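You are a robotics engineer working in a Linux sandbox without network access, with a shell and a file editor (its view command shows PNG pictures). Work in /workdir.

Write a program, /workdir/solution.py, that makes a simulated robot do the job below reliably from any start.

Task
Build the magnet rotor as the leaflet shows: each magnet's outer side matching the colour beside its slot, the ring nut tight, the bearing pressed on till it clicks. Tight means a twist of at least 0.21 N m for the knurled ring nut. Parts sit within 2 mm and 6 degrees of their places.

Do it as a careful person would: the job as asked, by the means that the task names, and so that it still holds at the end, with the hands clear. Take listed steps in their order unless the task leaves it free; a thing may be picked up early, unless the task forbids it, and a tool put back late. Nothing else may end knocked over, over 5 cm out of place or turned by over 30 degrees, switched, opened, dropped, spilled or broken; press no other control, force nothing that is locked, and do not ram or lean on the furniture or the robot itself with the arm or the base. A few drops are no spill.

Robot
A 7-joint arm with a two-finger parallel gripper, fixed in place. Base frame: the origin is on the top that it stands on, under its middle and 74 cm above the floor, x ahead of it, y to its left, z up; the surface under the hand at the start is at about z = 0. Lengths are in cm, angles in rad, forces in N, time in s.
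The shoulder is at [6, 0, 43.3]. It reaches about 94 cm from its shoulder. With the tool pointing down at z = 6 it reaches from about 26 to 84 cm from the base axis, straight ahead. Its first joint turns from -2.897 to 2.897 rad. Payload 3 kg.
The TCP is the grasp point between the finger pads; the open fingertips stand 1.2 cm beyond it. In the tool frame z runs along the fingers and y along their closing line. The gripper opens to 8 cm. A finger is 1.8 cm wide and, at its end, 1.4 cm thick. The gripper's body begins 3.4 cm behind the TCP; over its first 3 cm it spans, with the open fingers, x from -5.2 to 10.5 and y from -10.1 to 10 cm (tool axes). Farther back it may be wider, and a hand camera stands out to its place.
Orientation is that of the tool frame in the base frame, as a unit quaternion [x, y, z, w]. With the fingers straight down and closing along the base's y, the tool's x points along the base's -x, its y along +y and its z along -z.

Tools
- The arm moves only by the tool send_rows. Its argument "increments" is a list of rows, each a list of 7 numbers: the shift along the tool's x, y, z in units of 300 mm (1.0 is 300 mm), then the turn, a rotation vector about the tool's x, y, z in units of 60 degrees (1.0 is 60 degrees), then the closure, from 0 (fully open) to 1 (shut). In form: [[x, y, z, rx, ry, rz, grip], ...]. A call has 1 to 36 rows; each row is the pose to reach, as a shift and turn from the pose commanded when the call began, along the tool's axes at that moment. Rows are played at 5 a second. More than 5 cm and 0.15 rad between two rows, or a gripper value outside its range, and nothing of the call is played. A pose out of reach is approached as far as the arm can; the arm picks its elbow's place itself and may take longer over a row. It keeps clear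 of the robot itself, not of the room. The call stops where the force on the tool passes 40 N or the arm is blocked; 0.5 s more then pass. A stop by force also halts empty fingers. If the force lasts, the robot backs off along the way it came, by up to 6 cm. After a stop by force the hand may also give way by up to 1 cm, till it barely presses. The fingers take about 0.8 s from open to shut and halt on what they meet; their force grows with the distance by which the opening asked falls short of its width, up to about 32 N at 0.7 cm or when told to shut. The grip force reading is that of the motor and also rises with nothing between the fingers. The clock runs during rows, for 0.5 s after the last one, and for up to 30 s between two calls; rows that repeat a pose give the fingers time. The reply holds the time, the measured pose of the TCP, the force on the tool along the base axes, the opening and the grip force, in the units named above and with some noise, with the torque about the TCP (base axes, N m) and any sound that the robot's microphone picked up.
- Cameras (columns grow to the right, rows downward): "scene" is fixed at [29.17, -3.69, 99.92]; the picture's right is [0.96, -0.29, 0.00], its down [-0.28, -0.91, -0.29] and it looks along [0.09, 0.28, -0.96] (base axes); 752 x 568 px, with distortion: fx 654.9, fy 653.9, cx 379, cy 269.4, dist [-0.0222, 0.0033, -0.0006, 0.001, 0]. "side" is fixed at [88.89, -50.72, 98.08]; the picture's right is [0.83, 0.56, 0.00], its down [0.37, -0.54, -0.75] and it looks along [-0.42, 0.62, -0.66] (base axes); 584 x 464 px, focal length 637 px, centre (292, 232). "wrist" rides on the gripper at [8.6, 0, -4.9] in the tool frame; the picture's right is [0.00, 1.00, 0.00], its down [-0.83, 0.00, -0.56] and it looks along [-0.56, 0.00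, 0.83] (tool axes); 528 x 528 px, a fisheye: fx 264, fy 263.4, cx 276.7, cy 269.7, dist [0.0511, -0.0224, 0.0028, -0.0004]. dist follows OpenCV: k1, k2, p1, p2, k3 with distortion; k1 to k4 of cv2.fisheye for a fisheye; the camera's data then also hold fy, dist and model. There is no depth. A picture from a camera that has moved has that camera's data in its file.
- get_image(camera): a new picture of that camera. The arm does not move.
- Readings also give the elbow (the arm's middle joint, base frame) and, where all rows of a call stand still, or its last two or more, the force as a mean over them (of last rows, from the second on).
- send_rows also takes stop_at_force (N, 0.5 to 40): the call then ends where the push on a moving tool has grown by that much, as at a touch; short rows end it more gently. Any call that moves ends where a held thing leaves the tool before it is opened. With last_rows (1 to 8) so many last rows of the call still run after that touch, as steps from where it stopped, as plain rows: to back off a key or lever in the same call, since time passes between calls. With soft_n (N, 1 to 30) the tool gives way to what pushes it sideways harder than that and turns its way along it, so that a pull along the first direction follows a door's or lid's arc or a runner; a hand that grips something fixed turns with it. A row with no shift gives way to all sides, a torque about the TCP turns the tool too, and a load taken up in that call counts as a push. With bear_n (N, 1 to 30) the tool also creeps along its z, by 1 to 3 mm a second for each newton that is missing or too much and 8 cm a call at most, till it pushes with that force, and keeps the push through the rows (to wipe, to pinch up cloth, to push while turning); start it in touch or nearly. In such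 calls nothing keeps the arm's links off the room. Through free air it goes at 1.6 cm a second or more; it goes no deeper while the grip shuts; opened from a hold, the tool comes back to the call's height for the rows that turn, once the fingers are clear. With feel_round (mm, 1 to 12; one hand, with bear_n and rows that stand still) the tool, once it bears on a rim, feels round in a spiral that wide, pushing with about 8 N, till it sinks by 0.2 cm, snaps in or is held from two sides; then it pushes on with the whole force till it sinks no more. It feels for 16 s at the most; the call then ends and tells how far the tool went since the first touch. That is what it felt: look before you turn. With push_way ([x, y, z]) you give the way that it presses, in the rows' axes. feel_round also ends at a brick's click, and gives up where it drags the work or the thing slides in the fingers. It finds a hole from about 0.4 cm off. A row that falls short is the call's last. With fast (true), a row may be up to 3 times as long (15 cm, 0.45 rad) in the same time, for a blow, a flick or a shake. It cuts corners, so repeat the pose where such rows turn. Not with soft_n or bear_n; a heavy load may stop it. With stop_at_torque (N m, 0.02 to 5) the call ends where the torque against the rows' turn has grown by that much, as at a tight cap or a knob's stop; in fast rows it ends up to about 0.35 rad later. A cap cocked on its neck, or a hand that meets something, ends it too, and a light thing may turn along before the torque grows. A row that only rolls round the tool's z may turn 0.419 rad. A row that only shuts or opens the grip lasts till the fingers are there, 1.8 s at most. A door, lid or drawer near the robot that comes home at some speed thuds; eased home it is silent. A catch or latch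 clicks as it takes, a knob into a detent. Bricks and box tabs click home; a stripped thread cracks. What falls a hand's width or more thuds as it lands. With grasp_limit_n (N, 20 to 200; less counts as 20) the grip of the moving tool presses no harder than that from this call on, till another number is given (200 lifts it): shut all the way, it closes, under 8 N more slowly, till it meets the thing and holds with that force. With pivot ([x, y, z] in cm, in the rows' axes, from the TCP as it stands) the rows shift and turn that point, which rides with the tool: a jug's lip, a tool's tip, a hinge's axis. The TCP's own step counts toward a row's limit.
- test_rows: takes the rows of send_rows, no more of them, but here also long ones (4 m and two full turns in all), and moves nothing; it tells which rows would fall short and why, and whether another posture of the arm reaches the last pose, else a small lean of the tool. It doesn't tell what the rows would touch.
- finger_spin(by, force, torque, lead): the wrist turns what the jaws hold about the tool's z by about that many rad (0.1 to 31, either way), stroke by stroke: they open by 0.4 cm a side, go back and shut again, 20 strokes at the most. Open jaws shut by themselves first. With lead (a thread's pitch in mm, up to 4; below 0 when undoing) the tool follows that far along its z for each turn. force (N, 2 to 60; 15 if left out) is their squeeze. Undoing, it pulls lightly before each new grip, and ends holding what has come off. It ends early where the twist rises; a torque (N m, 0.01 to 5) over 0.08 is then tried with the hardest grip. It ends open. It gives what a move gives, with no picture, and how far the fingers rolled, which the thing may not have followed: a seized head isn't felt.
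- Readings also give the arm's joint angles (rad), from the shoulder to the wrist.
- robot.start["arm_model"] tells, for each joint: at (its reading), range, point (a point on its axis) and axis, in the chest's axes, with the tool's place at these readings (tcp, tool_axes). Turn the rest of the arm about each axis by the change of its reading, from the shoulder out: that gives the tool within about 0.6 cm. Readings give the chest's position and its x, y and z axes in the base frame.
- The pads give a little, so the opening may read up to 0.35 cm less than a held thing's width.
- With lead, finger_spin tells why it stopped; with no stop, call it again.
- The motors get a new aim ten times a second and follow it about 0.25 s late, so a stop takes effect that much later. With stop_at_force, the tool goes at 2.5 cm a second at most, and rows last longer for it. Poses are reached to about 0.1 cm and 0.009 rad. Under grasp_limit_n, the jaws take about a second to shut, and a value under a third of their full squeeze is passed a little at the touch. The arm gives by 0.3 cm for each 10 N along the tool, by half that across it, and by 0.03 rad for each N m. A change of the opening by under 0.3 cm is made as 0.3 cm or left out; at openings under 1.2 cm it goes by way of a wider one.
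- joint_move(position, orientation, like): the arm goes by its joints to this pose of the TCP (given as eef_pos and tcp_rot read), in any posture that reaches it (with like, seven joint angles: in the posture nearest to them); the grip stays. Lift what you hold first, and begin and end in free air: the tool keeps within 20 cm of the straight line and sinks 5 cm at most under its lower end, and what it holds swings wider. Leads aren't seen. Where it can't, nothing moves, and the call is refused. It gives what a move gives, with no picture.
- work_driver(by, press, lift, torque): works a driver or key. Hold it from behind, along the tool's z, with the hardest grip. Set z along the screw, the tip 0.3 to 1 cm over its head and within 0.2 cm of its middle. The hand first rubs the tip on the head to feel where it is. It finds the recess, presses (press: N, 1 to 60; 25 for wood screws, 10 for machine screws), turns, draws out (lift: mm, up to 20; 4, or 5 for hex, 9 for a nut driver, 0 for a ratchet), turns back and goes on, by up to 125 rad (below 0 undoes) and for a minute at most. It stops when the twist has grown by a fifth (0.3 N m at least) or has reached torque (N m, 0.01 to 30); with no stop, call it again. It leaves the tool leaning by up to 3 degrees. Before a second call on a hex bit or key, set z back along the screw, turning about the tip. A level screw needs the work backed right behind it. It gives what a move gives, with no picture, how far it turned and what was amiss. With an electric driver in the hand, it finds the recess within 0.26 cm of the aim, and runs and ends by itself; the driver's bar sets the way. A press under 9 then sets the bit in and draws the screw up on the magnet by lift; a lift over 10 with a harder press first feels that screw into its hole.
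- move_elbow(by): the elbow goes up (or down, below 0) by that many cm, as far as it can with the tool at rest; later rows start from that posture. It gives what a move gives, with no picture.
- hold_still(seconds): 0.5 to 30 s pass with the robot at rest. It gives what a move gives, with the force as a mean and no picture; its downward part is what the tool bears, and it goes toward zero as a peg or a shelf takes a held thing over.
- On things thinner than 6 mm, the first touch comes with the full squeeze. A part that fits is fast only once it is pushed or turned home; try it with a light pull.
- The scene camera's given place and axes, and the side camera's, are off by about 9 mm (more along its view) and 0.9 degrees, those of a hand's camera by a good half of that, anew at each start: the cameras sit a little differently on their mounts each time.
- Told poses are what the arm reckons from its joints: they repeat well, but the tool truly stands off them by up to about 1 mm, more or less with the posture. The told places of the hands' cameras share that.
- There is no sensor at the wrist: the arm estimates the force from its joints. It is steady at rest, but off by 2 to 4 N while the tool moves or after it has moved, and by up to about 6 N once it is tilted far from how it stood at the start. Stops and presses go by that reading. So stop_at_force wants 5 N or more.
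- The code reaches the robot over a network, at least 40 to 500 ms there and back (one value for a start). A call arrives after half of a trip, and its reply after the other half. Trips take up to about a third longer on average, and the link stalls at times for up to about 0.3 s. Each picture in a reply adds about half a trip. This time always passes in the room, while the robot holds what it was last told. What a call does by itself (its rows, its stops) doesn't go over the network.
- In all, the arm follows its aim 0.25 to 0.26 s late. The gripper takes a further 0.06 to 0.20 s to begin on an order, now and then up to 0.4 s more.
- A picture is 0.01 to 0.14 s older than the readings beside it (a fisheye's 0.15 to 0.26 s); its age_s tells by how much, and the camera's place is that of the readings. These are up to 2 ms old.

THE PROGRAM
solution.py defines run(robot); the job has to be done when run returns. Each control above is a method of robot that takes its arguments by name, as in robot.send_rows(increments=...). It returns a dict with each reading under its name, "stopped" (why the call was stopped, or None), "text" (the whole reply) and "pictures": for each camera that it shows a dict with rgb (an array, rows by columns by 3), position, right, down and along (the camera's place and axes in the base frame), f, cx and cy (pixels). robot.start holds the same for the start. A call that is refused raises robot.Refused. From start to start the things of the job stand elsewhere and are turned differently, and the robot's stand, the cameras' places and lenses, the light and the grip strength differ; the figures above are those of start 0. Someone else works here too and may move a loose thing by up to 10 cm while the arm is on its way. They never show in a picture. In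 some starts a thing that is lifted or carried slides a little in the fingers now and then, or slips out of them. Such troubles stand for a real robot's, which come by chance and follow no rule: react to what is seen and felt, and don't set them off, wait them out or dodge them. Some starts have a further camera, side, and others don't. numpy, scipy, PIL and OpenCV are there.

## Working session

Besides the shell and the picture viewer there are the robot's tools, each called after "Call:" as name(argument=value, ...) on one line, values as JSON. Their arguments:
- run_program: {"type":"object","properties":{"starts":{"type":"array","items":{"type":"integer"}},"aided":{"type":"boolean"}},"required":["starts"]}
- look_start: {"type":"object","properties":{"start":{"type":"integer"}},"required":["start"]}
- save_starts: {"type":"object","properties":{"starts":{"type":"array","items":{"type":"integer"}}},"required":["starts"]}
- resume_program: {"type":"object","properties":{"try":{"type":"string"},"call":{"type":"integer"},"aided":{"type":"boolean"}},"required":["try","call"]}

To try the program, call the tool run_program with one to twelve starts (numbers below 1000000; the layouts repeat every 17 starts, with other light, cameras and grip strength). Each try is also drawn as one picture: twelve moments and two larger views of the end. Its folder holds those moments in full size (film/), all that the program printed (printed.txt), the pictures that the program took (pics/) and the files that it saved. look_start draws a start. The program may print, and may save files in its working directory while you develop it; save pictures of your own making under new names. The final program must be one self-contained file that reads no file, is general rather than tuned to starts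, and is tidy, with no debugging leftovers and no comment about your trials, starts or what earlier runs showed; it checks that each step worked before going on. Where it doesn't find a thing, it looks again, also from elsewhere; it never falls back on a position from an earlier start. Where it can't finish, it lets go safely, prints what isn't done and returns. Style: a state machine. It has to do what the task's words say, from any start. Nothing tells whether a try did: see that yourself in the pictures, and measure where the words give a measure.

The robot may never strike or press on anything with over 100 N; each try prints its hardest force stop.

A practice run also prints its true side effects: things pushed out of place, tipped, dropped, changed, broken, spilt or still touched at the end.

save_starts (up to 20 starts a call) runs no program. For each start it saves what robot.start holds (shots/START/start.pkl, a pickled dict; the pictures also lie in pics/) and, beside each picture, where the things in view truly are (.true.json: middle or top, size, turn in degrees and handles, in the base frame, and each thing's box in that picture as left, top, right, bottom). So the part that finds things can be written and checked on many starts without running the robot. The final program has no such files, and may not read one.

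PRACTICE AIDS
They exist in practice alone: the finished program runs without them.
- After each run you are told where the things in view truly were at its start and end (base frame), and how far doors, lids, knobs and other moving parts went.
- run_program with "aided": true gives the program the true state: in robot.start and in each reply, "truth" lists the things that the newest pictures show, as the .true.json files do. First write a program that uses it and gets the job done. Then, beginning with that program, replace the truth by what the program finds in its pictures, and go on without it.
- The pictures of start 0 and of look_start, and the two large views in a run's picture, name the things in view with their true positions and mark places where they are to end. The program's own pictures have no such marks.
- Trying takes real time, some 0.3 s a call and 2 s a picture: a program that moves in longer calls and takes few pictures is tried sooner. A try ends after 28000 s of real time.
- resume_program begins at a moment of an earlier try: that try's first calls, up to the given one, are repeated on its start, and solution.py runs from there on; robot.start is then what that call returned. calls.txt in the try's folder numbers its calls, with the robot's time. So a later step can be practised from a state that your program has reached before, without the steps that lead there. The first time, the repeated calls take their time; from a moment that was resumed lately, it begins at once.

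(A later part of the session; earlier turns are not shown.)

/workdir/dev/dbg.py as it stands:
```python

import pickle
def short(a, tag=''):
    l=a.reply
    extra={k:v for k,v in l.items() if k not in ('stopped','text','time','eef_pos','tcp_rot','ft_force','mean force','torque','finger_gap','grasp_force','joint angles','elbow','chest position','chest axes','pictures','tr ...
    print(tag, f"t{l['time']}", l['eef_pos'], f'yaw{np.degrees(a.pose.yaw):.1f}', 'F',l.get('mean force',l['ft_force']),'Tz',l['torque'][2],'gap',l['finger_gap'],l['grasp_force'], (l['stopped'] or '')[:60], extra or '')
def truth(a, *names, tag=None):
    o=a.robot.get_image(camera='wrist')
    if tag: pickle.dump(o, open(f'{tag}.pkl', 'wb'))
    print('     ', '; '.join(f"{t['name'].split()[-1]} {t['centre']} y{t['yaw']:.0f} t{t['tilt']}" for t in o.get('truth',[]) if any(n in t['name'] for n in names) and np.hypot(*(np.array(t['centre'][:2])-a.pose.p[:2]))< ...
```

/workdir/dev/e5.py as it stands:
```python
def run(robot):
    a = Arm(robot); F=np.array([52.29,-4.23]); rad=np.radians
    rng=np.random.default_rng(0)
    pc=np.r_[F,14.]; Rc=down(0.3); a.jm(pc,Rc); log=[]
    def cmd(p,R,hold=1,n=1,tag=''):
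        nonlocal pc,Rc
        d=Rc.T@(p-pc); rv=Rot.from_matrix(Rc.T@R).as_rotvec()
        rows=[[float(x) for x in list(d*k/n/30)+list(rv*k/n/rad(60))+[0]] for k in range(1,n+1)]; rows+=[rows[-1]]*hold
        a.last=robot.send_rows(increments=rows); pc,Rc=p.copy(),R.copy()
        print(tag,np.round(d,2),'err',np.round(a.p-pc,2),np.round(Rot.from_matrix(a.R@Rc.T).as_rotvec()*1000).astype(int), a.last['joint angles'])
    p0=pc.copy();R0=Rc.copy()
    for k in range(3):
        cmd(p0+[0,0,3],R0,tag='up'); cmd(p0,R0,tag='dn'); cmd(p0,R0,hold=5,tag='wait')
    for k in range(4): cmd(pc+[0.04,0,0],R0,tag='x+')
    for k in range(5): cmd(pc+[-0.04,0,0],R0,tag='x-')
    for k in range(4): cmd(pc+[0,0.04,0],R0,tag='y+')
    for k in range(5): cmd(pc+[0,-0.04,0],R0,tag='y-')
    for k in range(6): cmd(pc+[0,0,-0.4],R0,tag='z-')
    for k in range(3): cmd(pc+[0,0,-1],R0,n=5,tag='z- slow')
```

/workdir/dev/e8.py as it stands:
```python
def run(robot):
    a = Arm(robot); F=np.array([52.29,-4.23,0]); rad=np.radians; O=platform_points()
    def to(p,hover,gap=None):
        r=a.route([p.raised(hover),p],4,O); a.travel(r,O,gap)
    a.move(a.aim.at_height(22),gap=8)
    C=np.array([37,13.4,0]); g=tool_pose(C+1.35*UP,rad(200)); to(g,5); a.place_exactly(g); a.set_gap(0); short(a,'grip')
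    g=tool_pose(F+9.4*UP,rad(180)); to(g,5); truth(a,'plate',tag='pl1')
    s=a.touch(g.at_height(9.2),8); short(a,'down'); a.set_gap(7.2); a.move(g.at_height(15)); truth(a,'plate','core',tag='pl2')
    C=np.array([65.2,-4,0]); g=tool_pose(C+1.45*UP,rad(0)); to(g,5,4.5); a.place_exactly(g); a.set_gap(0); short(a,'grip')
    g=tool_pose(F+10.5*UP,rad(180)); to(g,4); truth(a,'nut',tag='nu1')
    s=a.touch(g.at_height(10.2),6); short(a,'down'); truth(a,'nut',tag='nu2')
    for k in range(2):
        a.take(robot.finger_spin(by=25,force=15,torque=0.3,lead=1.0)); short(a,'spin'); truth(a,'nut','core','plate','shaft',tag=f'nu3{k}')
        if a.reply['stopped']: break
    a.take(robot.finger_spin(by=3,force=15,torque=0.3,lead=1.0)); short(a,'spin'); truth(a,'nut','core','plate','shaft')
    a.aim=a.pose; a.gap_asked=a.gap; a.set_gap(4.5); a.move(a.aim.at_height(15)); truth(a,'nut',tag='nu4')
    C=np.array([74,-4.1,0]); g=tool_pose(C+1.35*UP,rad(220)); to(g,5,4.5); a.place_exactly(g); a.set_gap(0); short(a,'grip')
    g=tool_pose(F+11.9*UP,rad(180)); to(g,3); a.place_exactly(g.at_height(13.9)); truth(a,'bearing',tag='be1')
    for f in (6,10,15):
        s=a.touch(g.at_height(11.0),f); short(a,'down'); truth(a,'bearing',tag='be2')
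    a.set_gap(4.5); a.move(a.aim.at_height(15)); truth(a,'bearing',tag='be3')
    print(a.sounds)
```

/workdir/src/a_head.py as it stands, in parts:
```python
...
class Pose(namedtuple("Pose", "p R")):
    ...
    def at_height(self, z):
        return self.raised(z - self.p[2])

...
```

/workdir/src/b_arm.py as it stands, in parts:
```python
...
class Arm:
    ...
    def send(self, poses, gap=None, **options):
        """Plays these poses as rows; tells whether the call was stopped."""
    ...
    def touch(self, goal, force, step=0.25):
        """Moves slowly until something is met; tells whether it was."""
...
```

Call:
resume_program(try="runs/008_start10", call=158, aided=true)

```text
start 10: the program ran to its end; ended at 468 s after 58 calls; force stops 0; side effects: none; picture: runs/010_start10/film.png
truly, at the start (base frame, cm): rotor shaft middle [48.2, -19.6, 5.5], turned -115.0 degrees; balancing plate middle [37.0, 13.4, 0.4], turned 131.0 degrees; slotted rotor core middle [27.8, 6.1, 1.5], turned 20.0 degrees; rotor magnet middle [60.8, -17.0, 1.9], turned -45.0 degrees; rotor magnet middle [63.1, -19.2, 1.9], turned 135.0 degrees; rotor magnet middle [65.3, -21.5, 1.9], turned 135.0 degrees; rotor magnet middle [67.6, -23.8, 1.9], turned -45.0 degrees; rotor magnet middle [69.9, -26.0, 1.9], turned 135.0 degrees; rotor magnet middle [72.1, -28.3, 1.9], turned -45.0 degrees; knurled ring nut middle [65.2, -4.0, 0.6], turned 112.0 degrees; rotor bearing middle [74.0, -4.1, 0.4], turned -90.0 degrees
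truly, at the end (base frame, cm): rotor shaft middle [52.3, -4.3, 6.7], turned -48.0 degrees; balancing plate middle [52.3, -4.3, 8.6], turned 107.0 degrees; slotted rotor core middle [52.3, -4.3, 6.7], turned 131.0 degrees; rotor magnet middle [59.3, -26.0, 0.3], turned -36.0 degrees; knurled ring nut middle [52.3, -4.3, 9.6], turned -31.0 degrees; rotor bearing middle [52.3, -4.2, 11.1], turned -130.0 degrees; leaflet middle [78.5, 13.1, 13.3], turned -51.0 degrees
grip t248.8 [37.0, 13.41, 1.39] yaw-159.9 F [-0.39, 1.23, -0.15] Tz 0.04 gap 5.62 32.2  
      plate [52.3, -4.2, 13.4] y111 t1
down t262.1 [52.29, -4.28, 9.53] yaw180.0 F [-0.3, 1.6, 0.3] Tz 0.08 gap 5.62 32.1 stopped in row 21: the force on the tool changed by as much  
      plate [52.3, -4.3, 8.6] y111 t0; core [52.3, -4.3, 6.7] y134 t0
grip t276.9 [65.19, -4.03, 1.42] yaw-0.0 F [0.56, 1.41, 0.19] Tz 0.03 gap 2.7 32.2  
      nut [52.4, -4.2, 13.7] y-68 t1
down t289.3 [52.23, -4.23, 11.04] yaw179.9 F [-0.2, 1.4, 0.3] Tz 0.1 gap 2.7 32.3 stopped in row 16: the force on the tool changed by as much  
      nut [52.3, -4.2, 10.2] y-68 t0
spin t353.7 [52.28, -4.27, 10.78] yaw29.1 F [-1.39, 0.21, -0.9] Tz -0.01 gap 4.21 0.0  {'fingers rolled': 18.326, 'strokes': 7}
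      shaft [52.3, -4.3, 6.7] y-48 t0; plate [52.3, -4.3, 8.6] y107 t0; core [52.3, -4.3, 6.7] y131 t0; nut [52.3, -4.3, 9.9] y-39 t0
spin t415.6 [52.28, -4.3, 10.7] yaw28.2 F [0.89, 1.6, -1.96] Tz -0.06 gap 4.21 0.0  {'fingers rolled': 15.708, 'strokes': 6}
      shaft [52.3, -4.3, 6.7] y-49 t0; plate [52.3, -4.3, 8.6] y107 t0; core [52.3, -4.3, 6.7] y130 t0; nut [52.3, -4.3, 9.7] y140 t0
spin t439.1 [52.23, -4.33, 10.61] yaw36.4 F [0.05, 1.91, -1.57] Tz 0.09 gap 4.21 0.1  {'fingers rolled': 3.002, 'strokes': 3}
      shaft [52.3, -4.3, 6.7] y-49 t0; plate [52.3, -4.3, 8.6] y107 t0; core [52.3, -4.3, 6.7] y130 t0; nut [52.3, -4.3, 9.6] y-31 t0
      nut [52.3, -4.3, 9.6] y-31 t0
grip t453.4 [73.97, -4.12, 1.37] yaw-140.3 F [-0.12, 0.72, -0.48] Tz 0.11 gap 2.48 31.9  
      bearing [52.3, -4.2, 12.9] y-130 t0
down t461.7 [52.31, -4.25, 13.41] yaw-179.9 F [-0.5, 1.4, 0.6] Tz 0.09 gap 2.48 32.3 stopped in row 4: the force on the tool changed by as much a 
      bearing [52.3, -4.2, 12.4] y-130 t0
down t463.1 [52.34, -4.28, 13.37] yaw-179.9 F [-1.6, 1.6, 0.6] Tz 0.0 gap 2.48 31.9 stopped in row 3: the force on the tool changed by as much a 
      bearing [52.3, -4.3, 12.4] y-130 t2
down t465.7 [52.3, -4.25, 12.1] yaw179.8 F [1.0, 0.5, 1.4] Tz 0.08 gap 2.48 32.2 stopped in row 10: the force on the tool changed by as much  
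      bearing [52.3, -4.2, 11.1] y-130 t1
      bearing [52.3, -4.2, 11.1] y-130 t0
```

```bash
cd /workdir; cut -c1-500 runs/010_start10/printed.txt | sed -n '9,16p'
```

```text
spin t353.7 [52.28, -4.27, 10.78] yaw29.1 F [-1.39, 0.21, -0.9] Tz -0.01 gap 4.21 0.0  {'fingers rolled': 18.326, 'strokes': 7}
      shaft [52.3, -4.3, 6.7] y-48 t0; plate [52.3, -4.3, 8.6] y107 t0; core [52.3, -4.3, 6.7] y131 t0; nut [52.3, -4.3, 9.9] y-39 t0
spin t415.6 [52.28, -4.3, 10.7] yaw28.2 F [0.89, 1.6, -1.96] Tz -0.06 gap 4.21 0.0  {'fingers rolled': 15.708, 'strokes': 6}
      shaft [52.3, -4.3, 6.7] y-49 t0; plate [52.3, -4.3, 8.6] y107 t0; core [52.3, -4.3, 6.7] y130 t0; nut [52.3, -4.3, 9.7] y140 t0
spin t439.1 [52.23, -4.33, 10.61] yaw36.4 F [0.05, 1.91, -1.57] Tz 0.09 gap 4.21 0.1  {'fingers rolled': 3.002, 'strokes': 3}
      shaft [52.3, -4.3, 6.7] y-49 t0; plate [52.3, -4.3, 8.6] y107 t0; core [52.3, -4.3, 6.7] y130 t0; nut [52.3, -4.3, 9.6] y-31 t0
      nut [52.3, -4.3, 9.6] y-31 t0
grip t453.4 [73.97, -4.12, 1.37] yaw-140.3 F [-0.12, 0.72, -0.48] Tz 0.11 gap 2.48 31.9  
```

```bash
cd /workdir; python3 - <<'EOF'
s=open('dev/e8.py').read()
s=s.replace("for k in range(2):","for k in range(4):")
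s=s.replace("        if a.reply['stopped']: break","        if a.reply['fingers rolled']<10: print(a.reply['text'].split('chest axes')[1]); break")
s=s.replace("""    for f in (6,10,15):
        s=a.touch(g.at_height(11.0),f); short(a,'down'); truth(a,'bearing',tag='be2')""","""    s=a.touch(g.at_height(11.0),5); short(a,'down')
    for f in (5,8,11,14,18,22,26,30):
        a.send([a.aim]*8,bear_n=f); short(a,f'bear{f}'); truth(a,'bearing',tag='be2')
        if 'click' in a.reply['text']: print(a.reply['text'].split('chest axes')[1])""")
open('dev/e8.py','w').write(s)
EOF
cat src/a_head.py src/b_arm.py dev/dbg.py dev/e8.py > solution.py
```

```text
(no output)
```

Call:
resume_program(try="runs/008_start10", call=158, aided=true)

```text
start 10: the program crashed; ended at 511 s after 68 calls; force stops 0; side effects: none; picture: runs/011_start10/film.png
truly, at the start (base frame, cm): rotor shaft middle [48.2, -19.6, 5.5], turned -115.0 degrees; balancing plate middle [37.0, 13.4, 0.4], turned 131.0 degrees; slotted rotor core middle [27.8, 6.1, 1.5], turned 20.0 degrees; rotor magnet middle [60.8, -17.0, 1.9], turned -45.0 degrees; rotor magnet middle [63.1, -19.2, 1.9], turned 135.0 degrees; rotor magnet middle [65.3, -21.5, 1.9], turned 135.0 degrees; rotor magnet middle [67.6, -23.8, 1.9], turned -45.0 degrees; rotor magnet middle [69.9, -26.0, 1.9], turned 135.0 degrees; rotor magnet middle [72.1, -28.3, 1.9], turned -45.0 degrees; knurled ring nut middle [65.2, -4.0, 0.6], turned 112.0 degrees; rotor bearing middle [74.0, -4.1, 0.4], turned -90.0 degrees
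truly, at the end (base frame, cm): rotor shaft middle [52.3, -4.2, 6.7], turned -48.0 degrees; balancing plate middle [52.3, -4.2, 8.6], turned 108.0 degrees; slotted rotor core middle [52.3, -4.2, 6.7], turned 131.0 degrees; rotor magnet middle [59.3, -26.0, 0.3], turned -36.0 degrees; knurled ring nut middle [52.3, -4.2, 9.6], turned -74.0 degrees; rotor bearing middle [52.3, -4.2, 11.0], turned -130.0 degrees; leaflet middle [78.5, 13.1, 13.3], turned -51.0 degrees
    shaft [52.3, -4.3, 6.7] y-46 t0; plate [52.3, -4.2, 8.6] y110 t0; core [52.3, -4.3, 6.7] y133 t0; nut [52.3, -4.3, 9.6] y-72 t0
: [[1.0, 0.0, 0.0], [0.0, 1.0, 0.0], [0.0, 0.0, 1.0]]
fingers rolled: 4.224
strokes: 4
stopped: the twist at the wrist rose to the torque asked for
spin t465.3 [52.2, -4.29, 10.8] yaw94.1 F [-0.82, 1.02, -0.96] Tz 0.06 gap 4.18 0.2  {'fingers rolled': 3.002, 'strokes': 3}
      shaft [52.3, -4.3, 6.7] y-48 t0; plate [52.3, -4.2, 8.6] y107 t0; core [52.3, -4.3, 6.7] y130 t0; nut [52.3, -4.3, 9.6] y-74 t0
      nut [52.3, -4.3, 9.6] y-74 t0
grip t477.5 [74.01, -4.1, 1.34] yaw-140.1 F [-1.58, 0.87, -0.83] Tz 0.03 gap 2.48 31.9  
      bearing [52.2, -4.2, 12.9] y-130 t0
down t486.7 [52.32, -4.27, 12.09] yaw-179.9 F [0.1, 0.2, -0.4] Tz 0.03 gap 2.48 32.1 stopped in row 9: the force on the tool changed by as much a 
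bear5 t488.9 [52.34, -4.26, 12.08] yaw-179.8 F [-0.43, 0.19, 4.87] Tz 0.06 gap 2.48 31.8  
      bearing [52.3, -4.3, 11.1] y-130 t0
bear8 t491.3 [52.35, -4.26, 12.07] yaw-179.9 F [-0.49, -0.03, 7.67] Tz 0.06 gap 2.48 32.1  
      bearing [52.3, -4.3, 11.1] y-130 t0
bear11 t493.6 [52.37, -4.27, 12.07] yaw-179.9 F [-1.52, -0.02, 10.53] Tz 0.05 gap 2.48 31.8  
      bearing [52.3, -4.3, 11.1] y-130 t0
bear14 t496.0 [52.39, -4.28, 12.07] yaw-179.9 F [-2.66, 0.09, 13.41] Tz 0.04 gap 2.48 31.8  
      bearing [52.4, -4.3, 11.1] y-130 t0
bear18 t498.4 [52.46, -4.26, 12.06] yaw-179.9 F [-3.83, 0.18, 17.6] Tz 0.06 gap 2.48 31.9  
      bearing [52.4, -4.3, 11.1] y-130 t0
bear22 t500.7 [52.45, -4.28, 11.97] yaw-179.8 F [-5.03, 0.75, 21.25] Tz 0.05 gap 2.48 31.7  {'heard': 'snap'}
      bearing [52.4, -4.3, 11.0] y-130 t1
bear26 t503.1 [52.54, -4.26, 11.94] yaw-179.8 F [-6.47, 1.09, 25.16] Tz 0.09 gap 2.48 31.8  
      bearing [52.5, -4.3, 11.0] y-130 t1
bear30 t505.5 [52.58, -4.23, 11.93] yaw-179.8 F [-6.25, 0.91, 29.24] Tz 0.1 gap 2.48 32.4  
      bearing [52.5, -4.2, 11.0] y-130 t1
Traceback (most recent call last):
  File "solution.py", line 417, in run
    a.set_gap(4.5); a.move(a.aim.at_height(15)); truth(a,'bearing',tag='be3')
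                    ~~~~~~^^^^^^^^^^^^^^^^^^^^^
  File "solution.py", line 299, in move
    raise Trouble("the arm can't reach its aim")
<run_path>.Trouble: the arm can't reach its aim
```

```bash
cd /workdir; cut -c1-400 runs/011_start10/printed.txt | sed -n '9,26p'
```

```text
spin t349.5 [52.29, -4.22, 10.77] yaw29.0 F [-0.07, 1.45, -0.42] Tz 0.02 gap 4.21 0.0  {'fingers rolled': 18.326, 'strokes': 7}
      shaft [52.3, -4.3, 6.7] y-48 t0; plate [52.3, -4.2, 8.6] y108 t0; core [52.3, -4.3, 6.7] y131 t0; nut [52.3, -4.3, 9.9] y-39 t0
spin t410.8 [52.23, -4.32, 10.69] yaw28.2 F [0.12, 1.24, 0.49] Tz 0.12 gap 4.21 0.1  {'fingers rolled': 15.708, 'strokes': 6}
      shaft [52.3, -4.3, 6.7] y-49 t0; plate [52.3, -4.3, 8.6] y107 t0; core [52.3, -4.3, 6.7] y130 t0; nut [52.3, -4.3, 9.7] y140 t0
spin t446.5 [52.18, -4.29, 10.7] yaw145.9 F [0.11, 0.95, -0.45] Tz 0.01 gap 4.18 0.0 the twist at the wrist rose to the torque asked for {'fingers rolled': 4.224, 'strokes': 4}
      shaft [52.3, -4.3, 6.7] y-46 t0; plate [52.3, -4.2, 8.6] y110 t0; core [52.3, -4.3, 6.7] y133 t0; nut [52.3, -4.3, 9.6] y-72 t0
: [[1.0, 0.0, 0.0], [0.0, 1.0, 0.0], [0.0, 0.0, 1.0]]
fingers rolled: 4.224
strokes: 4
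stopped: the twist at the wrist rose to the torque asked for
spin t465.3 [52.2, -4.29, 10.8] yaw94.1 F [-0.82, 1.02, -0.96] Tz 0.06 gap 4.18 0.2  {'fingers rolled': 3.002, 'strokes': 3}
      shaft [52.3, -4.3, 6.7] y-48 t0; plate [52.3, -4.2, 8.6] y107 t0; core [52.3, -4.3, 6.7] y130 t0; nut [52.3, -4.3, 9.6] y-74 t0
      nut [52.3, -4.3, 9.6] y-74 t0
grip t477.5 [74.01, -4.1, 1.34] yaw-140.1 F [-1.58, 0.87, -0.83] Tz 0.03 gap 2.48 31.9  
      bearing [52.2, -4.2, 12.9] y-130 t0
down t486.7 [52.32, -4.27, 12.09] yaw-179.9 F [0.1, 0.2, -0.4] Tz 0.03 gap 2.48 32.1 stopped in row 9: the force on the tool changed by as much a 
bear5 t488.9 [52.34, -4.26, 12.08] yaw-179.8 F [-0.43, 0.19, 4.87] Tz 0.06 gap 2.48 31.8  
      bearing [52.3, -4.3, 11.1] y-130 t0
```

```bash
cd /workdir; ls -la . src dev runs; cat src/a_head.py
```

```text
.:
total 52
drwxr-xr-x  8 agent agent  4096 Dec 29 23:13 .
drwxr-xr-x 22 root  root   4096 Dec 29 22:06 ..
drwxr-xr-x  2 agent agent  4096 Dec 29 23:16 dev
drwxr-xr-x  2 agent agent  4096 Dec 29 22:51 pics
drwxr-xr-x 12 agent agent  4096 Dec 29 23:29 runs
drwxr-xr-x 19 agent agent  4096 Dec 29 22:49 shots
-rw-r--r--  1 agent agent 19113 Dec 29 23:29 solution.py
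drwxr-xr-x  2 agent agent  4096 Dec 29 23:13 src
drwxr-xr-x  3 agent agent  4096 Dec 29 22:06 start0

dev:
total 76
drwxr-xr-x 2 agent agent 4096 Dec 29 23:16 .
drwxr-xr-x 8 agent agent 4096 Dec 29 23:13 ..
-rw-r--r-- 1 agent agent 2100 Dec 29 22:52 cam.py
-rw-r--r-- 1 agent agent  216 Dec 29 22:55 corr10.npy
-rw-r--r-- 1 agent agent  901 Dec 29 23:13 dbg.py
-rw-r--r-- 1 agent agent  897 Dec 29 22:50 e1.py
-rw-r--r-- 1 agent agent 1381 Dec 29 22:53 e2.py
-rw-r--r-- 1 agent agent  774 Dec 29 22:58 e3.py
-rw-r--r-- 1 agent agent 1796 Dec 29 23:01 e4.py
-rw-r--r-- 1 agent agent 1100 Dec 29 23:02 e5.py
-rw-r--r-- 1 agent agent 1613 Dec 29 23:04 e6.py
-rw-r--r-- 1 agent agent 1650 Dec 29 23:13 e7.py
-rw-r--r-- 1 agent agent 1903 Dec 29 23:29 e8.py
-rw-r--r-- 1 agent agent 2192 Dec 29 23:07 kin.py
-rw-r--r-- 1 agent agent 3321 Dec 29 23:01 lib0.py
-rw-r--r-- 1 agent agent 1098 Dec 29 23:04 lib1.py
-rw-r--r-- 1 agent agent 1060 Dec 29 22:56 meas.py
-rw-r--r-- 1 agent agent  611 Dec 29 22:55 mont.py
-rw-r--r-- 1 agent agent  516 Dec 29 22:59 t.py

runs:
total 48
drwxr-xr-x 12 agent agent 4096 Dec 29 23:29 .
drwxr-xr-x  8 agent agent 4096 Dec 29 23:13 ..
drwxr-xr-x  4 agent agent 4096 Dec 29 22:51 002_start0
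drwxr-xr-x  4 agent agent 4096 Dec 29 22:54 003_start10
drwxr-xr-x  4 agent agent 4096 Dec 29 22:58 004_start0
drwxr-xr-x  4 agent agent 4096 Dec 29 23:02 005_start10
drwxr-xr-x  4 agent agent 4096 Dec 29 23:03 006_start10
drwxr-xr-x  4 agent agent 4096 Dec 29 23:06 007_start10
drwxr-xr-x  4 agent agent 4096 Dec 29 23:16 008_start10
drwxr-xr-x  4 agent agent 4096 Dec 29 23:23 009_start10
drwxr-xr-x  4 agent agent 4096 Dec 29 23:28 010_start10
drwxr-xr-x  4 agent agent 4096 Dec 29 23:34 011_start10

src:
total 28
drwxr-xr-x 2 agent agent  4096 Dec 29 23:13 .
drwxr-xr-x 8 agent agent  4096 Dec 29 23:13 ..
-rw-r--r-- 1 agent agent  2484 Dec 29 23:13 a_head.py
-rw-r--r-- 1 agent agent 13825 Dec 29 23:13 b_arm.py
"""Builds the magnet rotor: shaft, core, six magnets, balancing plate, ring nut, bearing.

Lengths are in cm, angles in rad, forces in N; places are in the base frame unless said otherwise.
"""
from collections import namedtuple

import cv2
import numpy as np
from scipy import ndimage
from scipy.optimize import least_squares
from scipy.spatial.transform import Rotation

TAU = 2 * np.pi
UP = np.array([0.0, 0.0, 1.0])


class Trouble(Exception):
    """A step did not work out; the state machine decides how to go on."""


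# ---------------------------------------------------------------- geometry

def turn(vector):
    return Rotation.from_rotvec(vector).as_matrix()


def wrap(angle, period=TAU):
    return (angle + period / 2) % period - period / 2


def heading(angle):
    """Level unit vector(s) at this angle."""
    return np.stack([np.cos(angle), np.sin(angle), np.zeros_like(angle)], axis=-1)


def bearing_of(vector):
    return np.arctan2(vector[1], vector[0])


def flat_distance(a, b):
    return float(np.hypot(a[0] - b[0], a[1] - b[1]))


class Pose(namedtuple("Pose", "p R")):
    """A place and an orientation; a * b is b, given in a's frame, seen from outside."""

    def __mul__(self, other):
        return Pose(self.p + self.R @ other.p, self.R @ other.R)

    def inverse(self):
        return Pose(-self.R.T @ self.p, self.R.T)

    def apply(self, points):
        return np.asarray(points, float) @ self.R.T + self.p

    def moved(self, shift):
        return Pose(self.p + shift, self.R)

    def raised(self, height):
        return self.moved(height * UP)

    def at_height(self, z):
        return self.raised(z - self.p[2])

    def turned(self, vector, about=None):
        about = self.p if about is None else about
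        return Pose(about + turn(vector) @ (self.p - about), turn(vector) @ self.R)

    def angle_to(self, other):
        return Rotation.from_matrix(other.R @ self.R.T).as_rotvec()

    def toward(self, other, share):
        return Pose(self.p + share * (other.p - self.p), turn(share * self.angle_to(other)) @ self.R)

    @property
    def yaw(self):
        return bearing_of(self.R[:, 0])


def upright(place, yaw=0.0):
    return Pose(np.array(place, float), turn(yaw * UP))


def tool_pose(place, yaw, lean=0.0):
    """Fingers down, the camera's side toward yaw; a lean above 0 tips the wrist to that side."""
    return Pose(np.array(place, float), turn(yaw * UP) @ turn([0, lean, 0]) @ np.diag([1.0, -1.0, -1.0]))
```

```bash
cd /workdir; cat src/b_arm.py
```

```text
# ---------------------------------------------------------------- obstacles

HAND_BOXES = [  # tool frame: x from, to, y from, to, z from, to
    (-2.2, 2.2, -10.2, 10.2, -11.5, -3.4),
    (-5.3, -2.2, -1.9, 1.9, -8.5, -4.4),
    (7.0, 11.2, -1.7, 1.7, -8.8, -4.7),
    (2.2, 7.5, -0.7, 0.7, -10.4, -6.8),
    (-4.6, 4.6, -4.6, 4.6, -27.0, -10.0),
    (-2.5, 5.0, -10.0, 10.0, -15.5, -11.0),
]
FINGERTIP = 1.2


def hand_boxes(gap, load=None):
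    """Boxes round the hand at this opening, and round what it holds, as rows of middle and half size."""
    boxes = list(HAND_BOXES) + ([load] if load is not None else [])
    for side in (-1, 1):
        for thickness, z_from, z_to in ((1.45, -0.6, FINGERTIP), (2.0, -1.6, -0.6), (2.7, -3.4, -1.6)):
            boxes.append((-1.0, 1.0, *sorted((side * gap / 2, side * (gap / 2 + thickness))), z_from, z_to))
    boxes = np.array(boxes).reshape(-1, 3, 2)
    return boxes.mean(axis=2), (boxes[..., 1] - boxes[..., 0]) / 2


def cylinder_points(place, radius, z_from, z_to):
    """Points on the wall and the top of an upright cylinder; heights count from its place."""
    rings = [(radius, z) for z in np.arange(z_to, z_from - 0.01, -0.8)]
    rings += [(r, z_to) for r in np.arange(radius - 0.8, 0, -0.8)]
    return np.vstack([place + r * heading(np.linspace(0, TAU, int(10 * r) + 3, endpoint=False)) + z * UP
                      for r, z in rings])


def box_points(pose, half_x, half_y, heights, step=0.8):
    x, y, z = np.meshgrid(np.linspace(-half_x, half_x, int(2 * half_x / step) + 2),
                          np.linspace(-half_y, half_y, int(2 * half_y / step) + 2), heights)
    return pose.apply(np.stack([x, y, z], axis=-1).reshape(-1, 3))


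def platform_points():
    """The rim of the plate that the robot stands on."""
    middle = np.array([-2.3, 4.6, 0.0])
    points = box_points(upright(middle), 17.0, 17.3, [5.8, 7.2, 8.6, 10.0], 1.2)
    return points[np.abs(points - middle)[:, :2].max(axis=1) > 16.5]


def clearance(pose, boxes, points):
    """The least distance between the hand at this pose and the points."""
    near = points[np.abs(points - pose.p).max(axis=1) < 28]
    if not len(near):
        return 10.0
    outside = np.abs(((near - pose.p) @ pose.R)[:, None] - boxes[0]) - boxes[1]
    return float((np.linalg.norm(np.maximum(outside, 0), axis=2) + np.minimum(outside.max(axis=2), 0)).min())


def along(poses, step=2.0):
    """Poses at short steps on straight lines through these."""
    way = [poses[0]]
    for a, b in zip(poses, poses[1:]):
        count = int(max(np.linalg.norm(b.p - a.p), 12 * np.linalg.norm(a.angle_to(b))) / step) + 1
        way += [a.toward(b, k / count) for k in range(1, count + 1)]
    return way


# ---------------------------------------------------------------- the arm

class Kinematics:
    """The arm's joints, from the model that the robot gives."""

    FAMILIES = ([0.0, 0.5, 0.0, 2.3, 0.0, 0.4, 0.0],  # elbow up, to the left, to the right
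                [1.3, 1.0, -1.0, 2.5, 1.7, 0.8, -1.1],
                [-1.3, 1.0, 1.0, 2.5, -1.7, 0.8, 1.1])

    def __init__(self, start):
        model, chest = start["arm_model"], np.array(start["chest position"])
        self.zero = np.array(model["at"])
        self.low, self.high = np.array(model["range"]).T + [[0.04], [-0.04]]
        self.low[5] = max(self.low[5], -0.3)  # beyond this the hand comes too near the forearm
        self.points = np.array(model["point"]) + chest
        self.axes = np.array(model["axis"]) / np.linalg.norm(model["axis"], axis=1)[:, None]
        self.tool = Pose(np.array(model["tcp"]) + chest, np.array(model["tool_axes"]).T)
        self.skew = np.array([np.cross(np.eye(3), axis) for axis in self.axes])
        self.shoulder = self.points[0]

    def forward(self, joints):
        """The tool's pose, and a point on each joint's axis and its direction."""
        angle = (joints - self.zero)[:, None, None]
        turns = np.eye(3) + np.sin(angle) * self.skew + (1 - np.cos(angle)) * (self.skew @ self.skew)
        R, shift, points, axes = np.eye(3), np.zeros(3), np.empty((7, 3)), np.empty((7, 3))
        for k in range(7):
            points[k], axes[k] = R @ self.points[k] + shift, R @ self.axes[k]
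            R = R @ turns[k]
            shift = points[k] - R @ self.points[k]
        return Pose(shift, R) * self.tool, points, axes

    def solve(self, pose, joints):
        """Joint angles near the given ones that reach the pose, or None."""
        for _ in range(30):
            tool, points, axes = self.forward(joints)
            error = np.r_[(pose.p - tool.p) / 30, tool.angle_to(pose)]
            if np.abs(error).max() < 5e-4:
                return joints
            jacobian = np.r_[np.cross(axes, tool.p - points).T / 30, axes.T]
            free = np.ones(7)
            for _ in range(2):
                step = free * (jacobian.T @ np.linalg.solve((jacobian * free) @ jacobian.T + 1e-4 * np.eye(6), error))
                free = free * ~(((joints <= self.low) & (step < 0)) | ((joints >= self.high) & (step > 0)))
            joints = np.clip(joints + step * min(1.0, 0.4 / np.abs(step).max()), self.low, self.high)
        return None

    def follow(self, poses, joints):
        """The joint angles along a way, or None where it can't be followed."""
        track = []
        for pose in poses:
            before, joints = joints, self.solve(pose, joints)
            if joints is None or (track and np.abs(joints - before).max() > 0.5):
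                return None
            track.append(joints)
        return np.array(track)

    def seeds(self, pose):
        """A first guess of the joint angles for each family of postures."""
        side = bearing_of(pose.p - self.shoulder)
        middle = (self.low[6] + self.high[6]) / 2
        for family in self.FAMILIES:
            joints = np.array(family)
            joints[0] += side
            joints[6] = middle + wrap(joints[6] + side + np.pi - pose.yaw - middle)
            yield np.clip(joints, self.low, self.high)

    def strain(self, track):
        """Grows as the joints come near their ends."""
        room = np.minimum(track - self.low, self.high - track).min(axis=0)
        wanted = np.array([0.3, 0.15, 0.3, 0.12, 0.3, 0.2, 0.35])
        return float((np.maximum(1 - room / wanted, 0) ** 2).sum())

    def link_clearance(self, joints, obstacles):
        """The least distance between the forearm with the wrist and the obstacles."""
        _, points, _ = self.forward(joints)
        spine = np.vstack([np.linspace(points[3], points[4], 8), points[6]])
        high = obstacles[obstacles[:, 2] > spine[:, 2].min() - 12]
        return float(np.linalg.norm(high[:, None] - spine, axis=2).min()) - 7.5 if len(high) else 10.0


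Route = namedtuple("Route", "way joints cost")  # poses from the travel height down, and the joints at the first


class Arm:
    """Moves the hand and keeps track of the pose that was commanded last."""

    TRAVEL_HEIGHT = 22.0

    def __init__(self, robot):
        self.robot, self.reply = robot, robot.start
        self.kinematics = Kinematics(robot.start)
        self.aim = self.pose
        self.gap_asked = min(8.0, self.gap)
        self.load = None  # a box round what the hand holds, in the tool frame
        self.way_out = []
        self.sounds = ""

    @property
    def pose(self):
        return Pose(np.array(self.reply["eef_pos"], float), Rotation.from_quat(self.reply["tcp_rot"]).as_matrix())

    @property
    def joints(self):
        return np.array(self.reply["joint angles"], float)

    @property
    def gap(self):
        return self.reply["finger_gap"]

    @property
    def force(self):
        return np.array(self.reply.get("mean force", self.reply["ft_force"]), float)

    def take(self, reply):
        self.reply = reply
        self.sounds += " ".join(str(value) for key, value in reply.items() if "sound" in key)
        return reply

    def send(self, poses, gap=None, **options):
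        """Plays these poses as rows; tells whether the call was stopped."""
        self.gap_asked = self.gap_asked if gap is None else gap
        closure = float(np.clip(1 - self.gap_asked / 8, 0, 1))
        rows = [[*map(float, self.aim.R.T @ (pose.p - self.aim.p) / 30),
                 *map(float, self.aim.R.T @ self.aim.angle_to(pose) / (TAU / 6)), closure] for pose in poses]
        try:
            self.take(self.robot.send_rows(increments=rows, **options))
        except self.robot.Refused as refusal:
            raise Trouble(f"a move was refused: {refusal}") from None
        fell_short = "out of reach" in self.reply["text"]
        if self.reply["stopped"] or fell_short or "bear_n" in options:
            self.aim = self.pose
        else:
            self.aim = poses[-1]
        return bool(self.reply["stopped"])

    def steps(self, goal, step, turn_step=0.13):
        count = int(np.ceil(max(np.linalg.norm(goal.p - self.aim.p) / step,
                                np.linalg.norm(self.aim.angle_to(goal)) / turn_step, 1)))
        return [self.aim.toward(goal, k / count) for k in range(1, count + 1)]

    def move(self, goal, step=3.0, gap=None, rest=0):
        """A straight move through free air."""
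        for _ in range(4):
            rows = self.steps(goal, step) + [goal] * rest
            if self.send(rows[:36], gap):
                raise Trouble(f"the arm was stopped: {self.reply['stopped']}")
            if len(rows) <= 36 and np.linalg.norm(self.pose.p - goal.p) < 0.3:
                return
        raise Trouble("the arm can't reach its aim")

    def place_exactly(self, goal, step=2.0, within=0.035, tries=4):
        """Moves, then takes out what error is left."""
        self.move(goal, step, rest=1)
        for _ in range(tries):
            if flat_distance(self.pose.p, goal.p) < within and abs(self.pose.p[2] - goal.p[2]) < 2 * within:
                break
            self.aim = self.aim.toward(self.pose, 0.5)
            self.move(goal, rest=1)

    def touch(self, goal, force, step=0.25):
        """Moves slowly until something is met; tells whether it was."""
        while True:
            rows = self.steps(goal, step)
            if self.send(rows[:36], stop_at_force=force):
                return True
            if len(rows) <= 36:
                return False

    def set_gap(self, gap, **options):
        self.send([self.aim] * 3, gap, **options)

    def route(self, poses, gap, obstacles, load=None):
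        """Plans the way from the travel height down through these poses; None if there is none."""
        kinematics, boxes, best = self.kinematics, hand_boxes(gap, load), None
        outward = heading(bearing_of(poses[0].p - kinematics.shoulder))
        for shift in (0.0, 5.0, 10.0, -5.0):
            gate = poses[0].at_height(max(self.TRAVEL_HEIGHT, poses[0].p[2])).moved(shift * outward)
            if shift and min(clearance(pose, boxes, obstacles) for pose in along([gate, poses[0]])) < 1.0:
                continue
            way_up = along([*poses[::-1], gate], 3.0)
            for family, seed in enumerate(kinematics.seeds(poses[-1])):
                track = kinematics.follow(way_up, seed)
                if track is None or kinematics.link_clearance(track[0], obstacles) < 1.0:
                    continue
                cost = kinematics.strain(track) + 0.25 * (family > 0) + 0.02 * abs(shift)
                if best is None or cost < best.cost:
                    best = Route([gate, *poses], track[-1], cost)
                if best.cost < 0.2:
                    return best
        return best

    def leave(self):
        """Goes straight up, then back out the way that it came in."""
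        for pose in self.way_out:
            if flat_distance(pose.p, self.aim.p) < 4.0:
                pose = self.aim.at_height(max(pose.p[2], self.aim.p[2]))
            if np.linalg.norm(pose.p - self.aim.p) > 0.5:
                self.move(pose)
        self.way_out = []

    def travel(self, route, obstacles, gap=None):
        """Goes by the joints to the top of a route, then down to its first pose."""
        self.leave()
        gate, kinematics = route.way[0], self.kinematics
        boxes = hand_boxes(8.0, self.load)
        for lift in (0.0, 7.0, 14.0, 21.0):
            start, end = self.aim.at_height(max(self.aim.p[2], self.TRAVEL_HEIGHT + lift)), gate.raised(lift)
            first, last = kinematics.solve(start, self.joints), kinematics.solve(end, route.joints)
            first = self.joints if first is None and not lift else first
            if first is None or last is None:
                continue
            swing = np.linspace(first, last, 16)
            if all(min(clearance(kinematics.forward(joints)[0], boxes, obstacles),
                       kinematics.link_clearance(joints, obstacles)) > 2.5 for joints in swing[1:-1]):
                break
        else:
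            raise Trouble("no free way for the arm")
        if start.p[2] > self.aim.p[2] + 0.5:
            self.move(start)
        self.swing_to(end, last)
        self.way_out = [route.way[1], gate] if flat_distance(gate.p, route.way[1].p) > 1 else [gate]
        if lift:
            self.move(gate)
        self.move(route.way[1], gap=gap, rest=1)

    def swing_to(self, goal, joints):
        try:
            self.take(self.robot.joint_move(position=goal.p.tolist(), like=joints.tolist(),
                                            orientation=Rotation.from_matrix(goal.R).as_quat().tolist()))
        except self.robot.Refused as refusal:
            raise Trouble(f"a swing was refused: {refusal}") from None
        self.aim = goal if np.linalg.norm(self.pose.p - goal.p) < 0.3 else self.pose
        if self.reply["stopped"]:
            raise Trouble(f"the arm was stopped: {self.reply['stopped']}")
```

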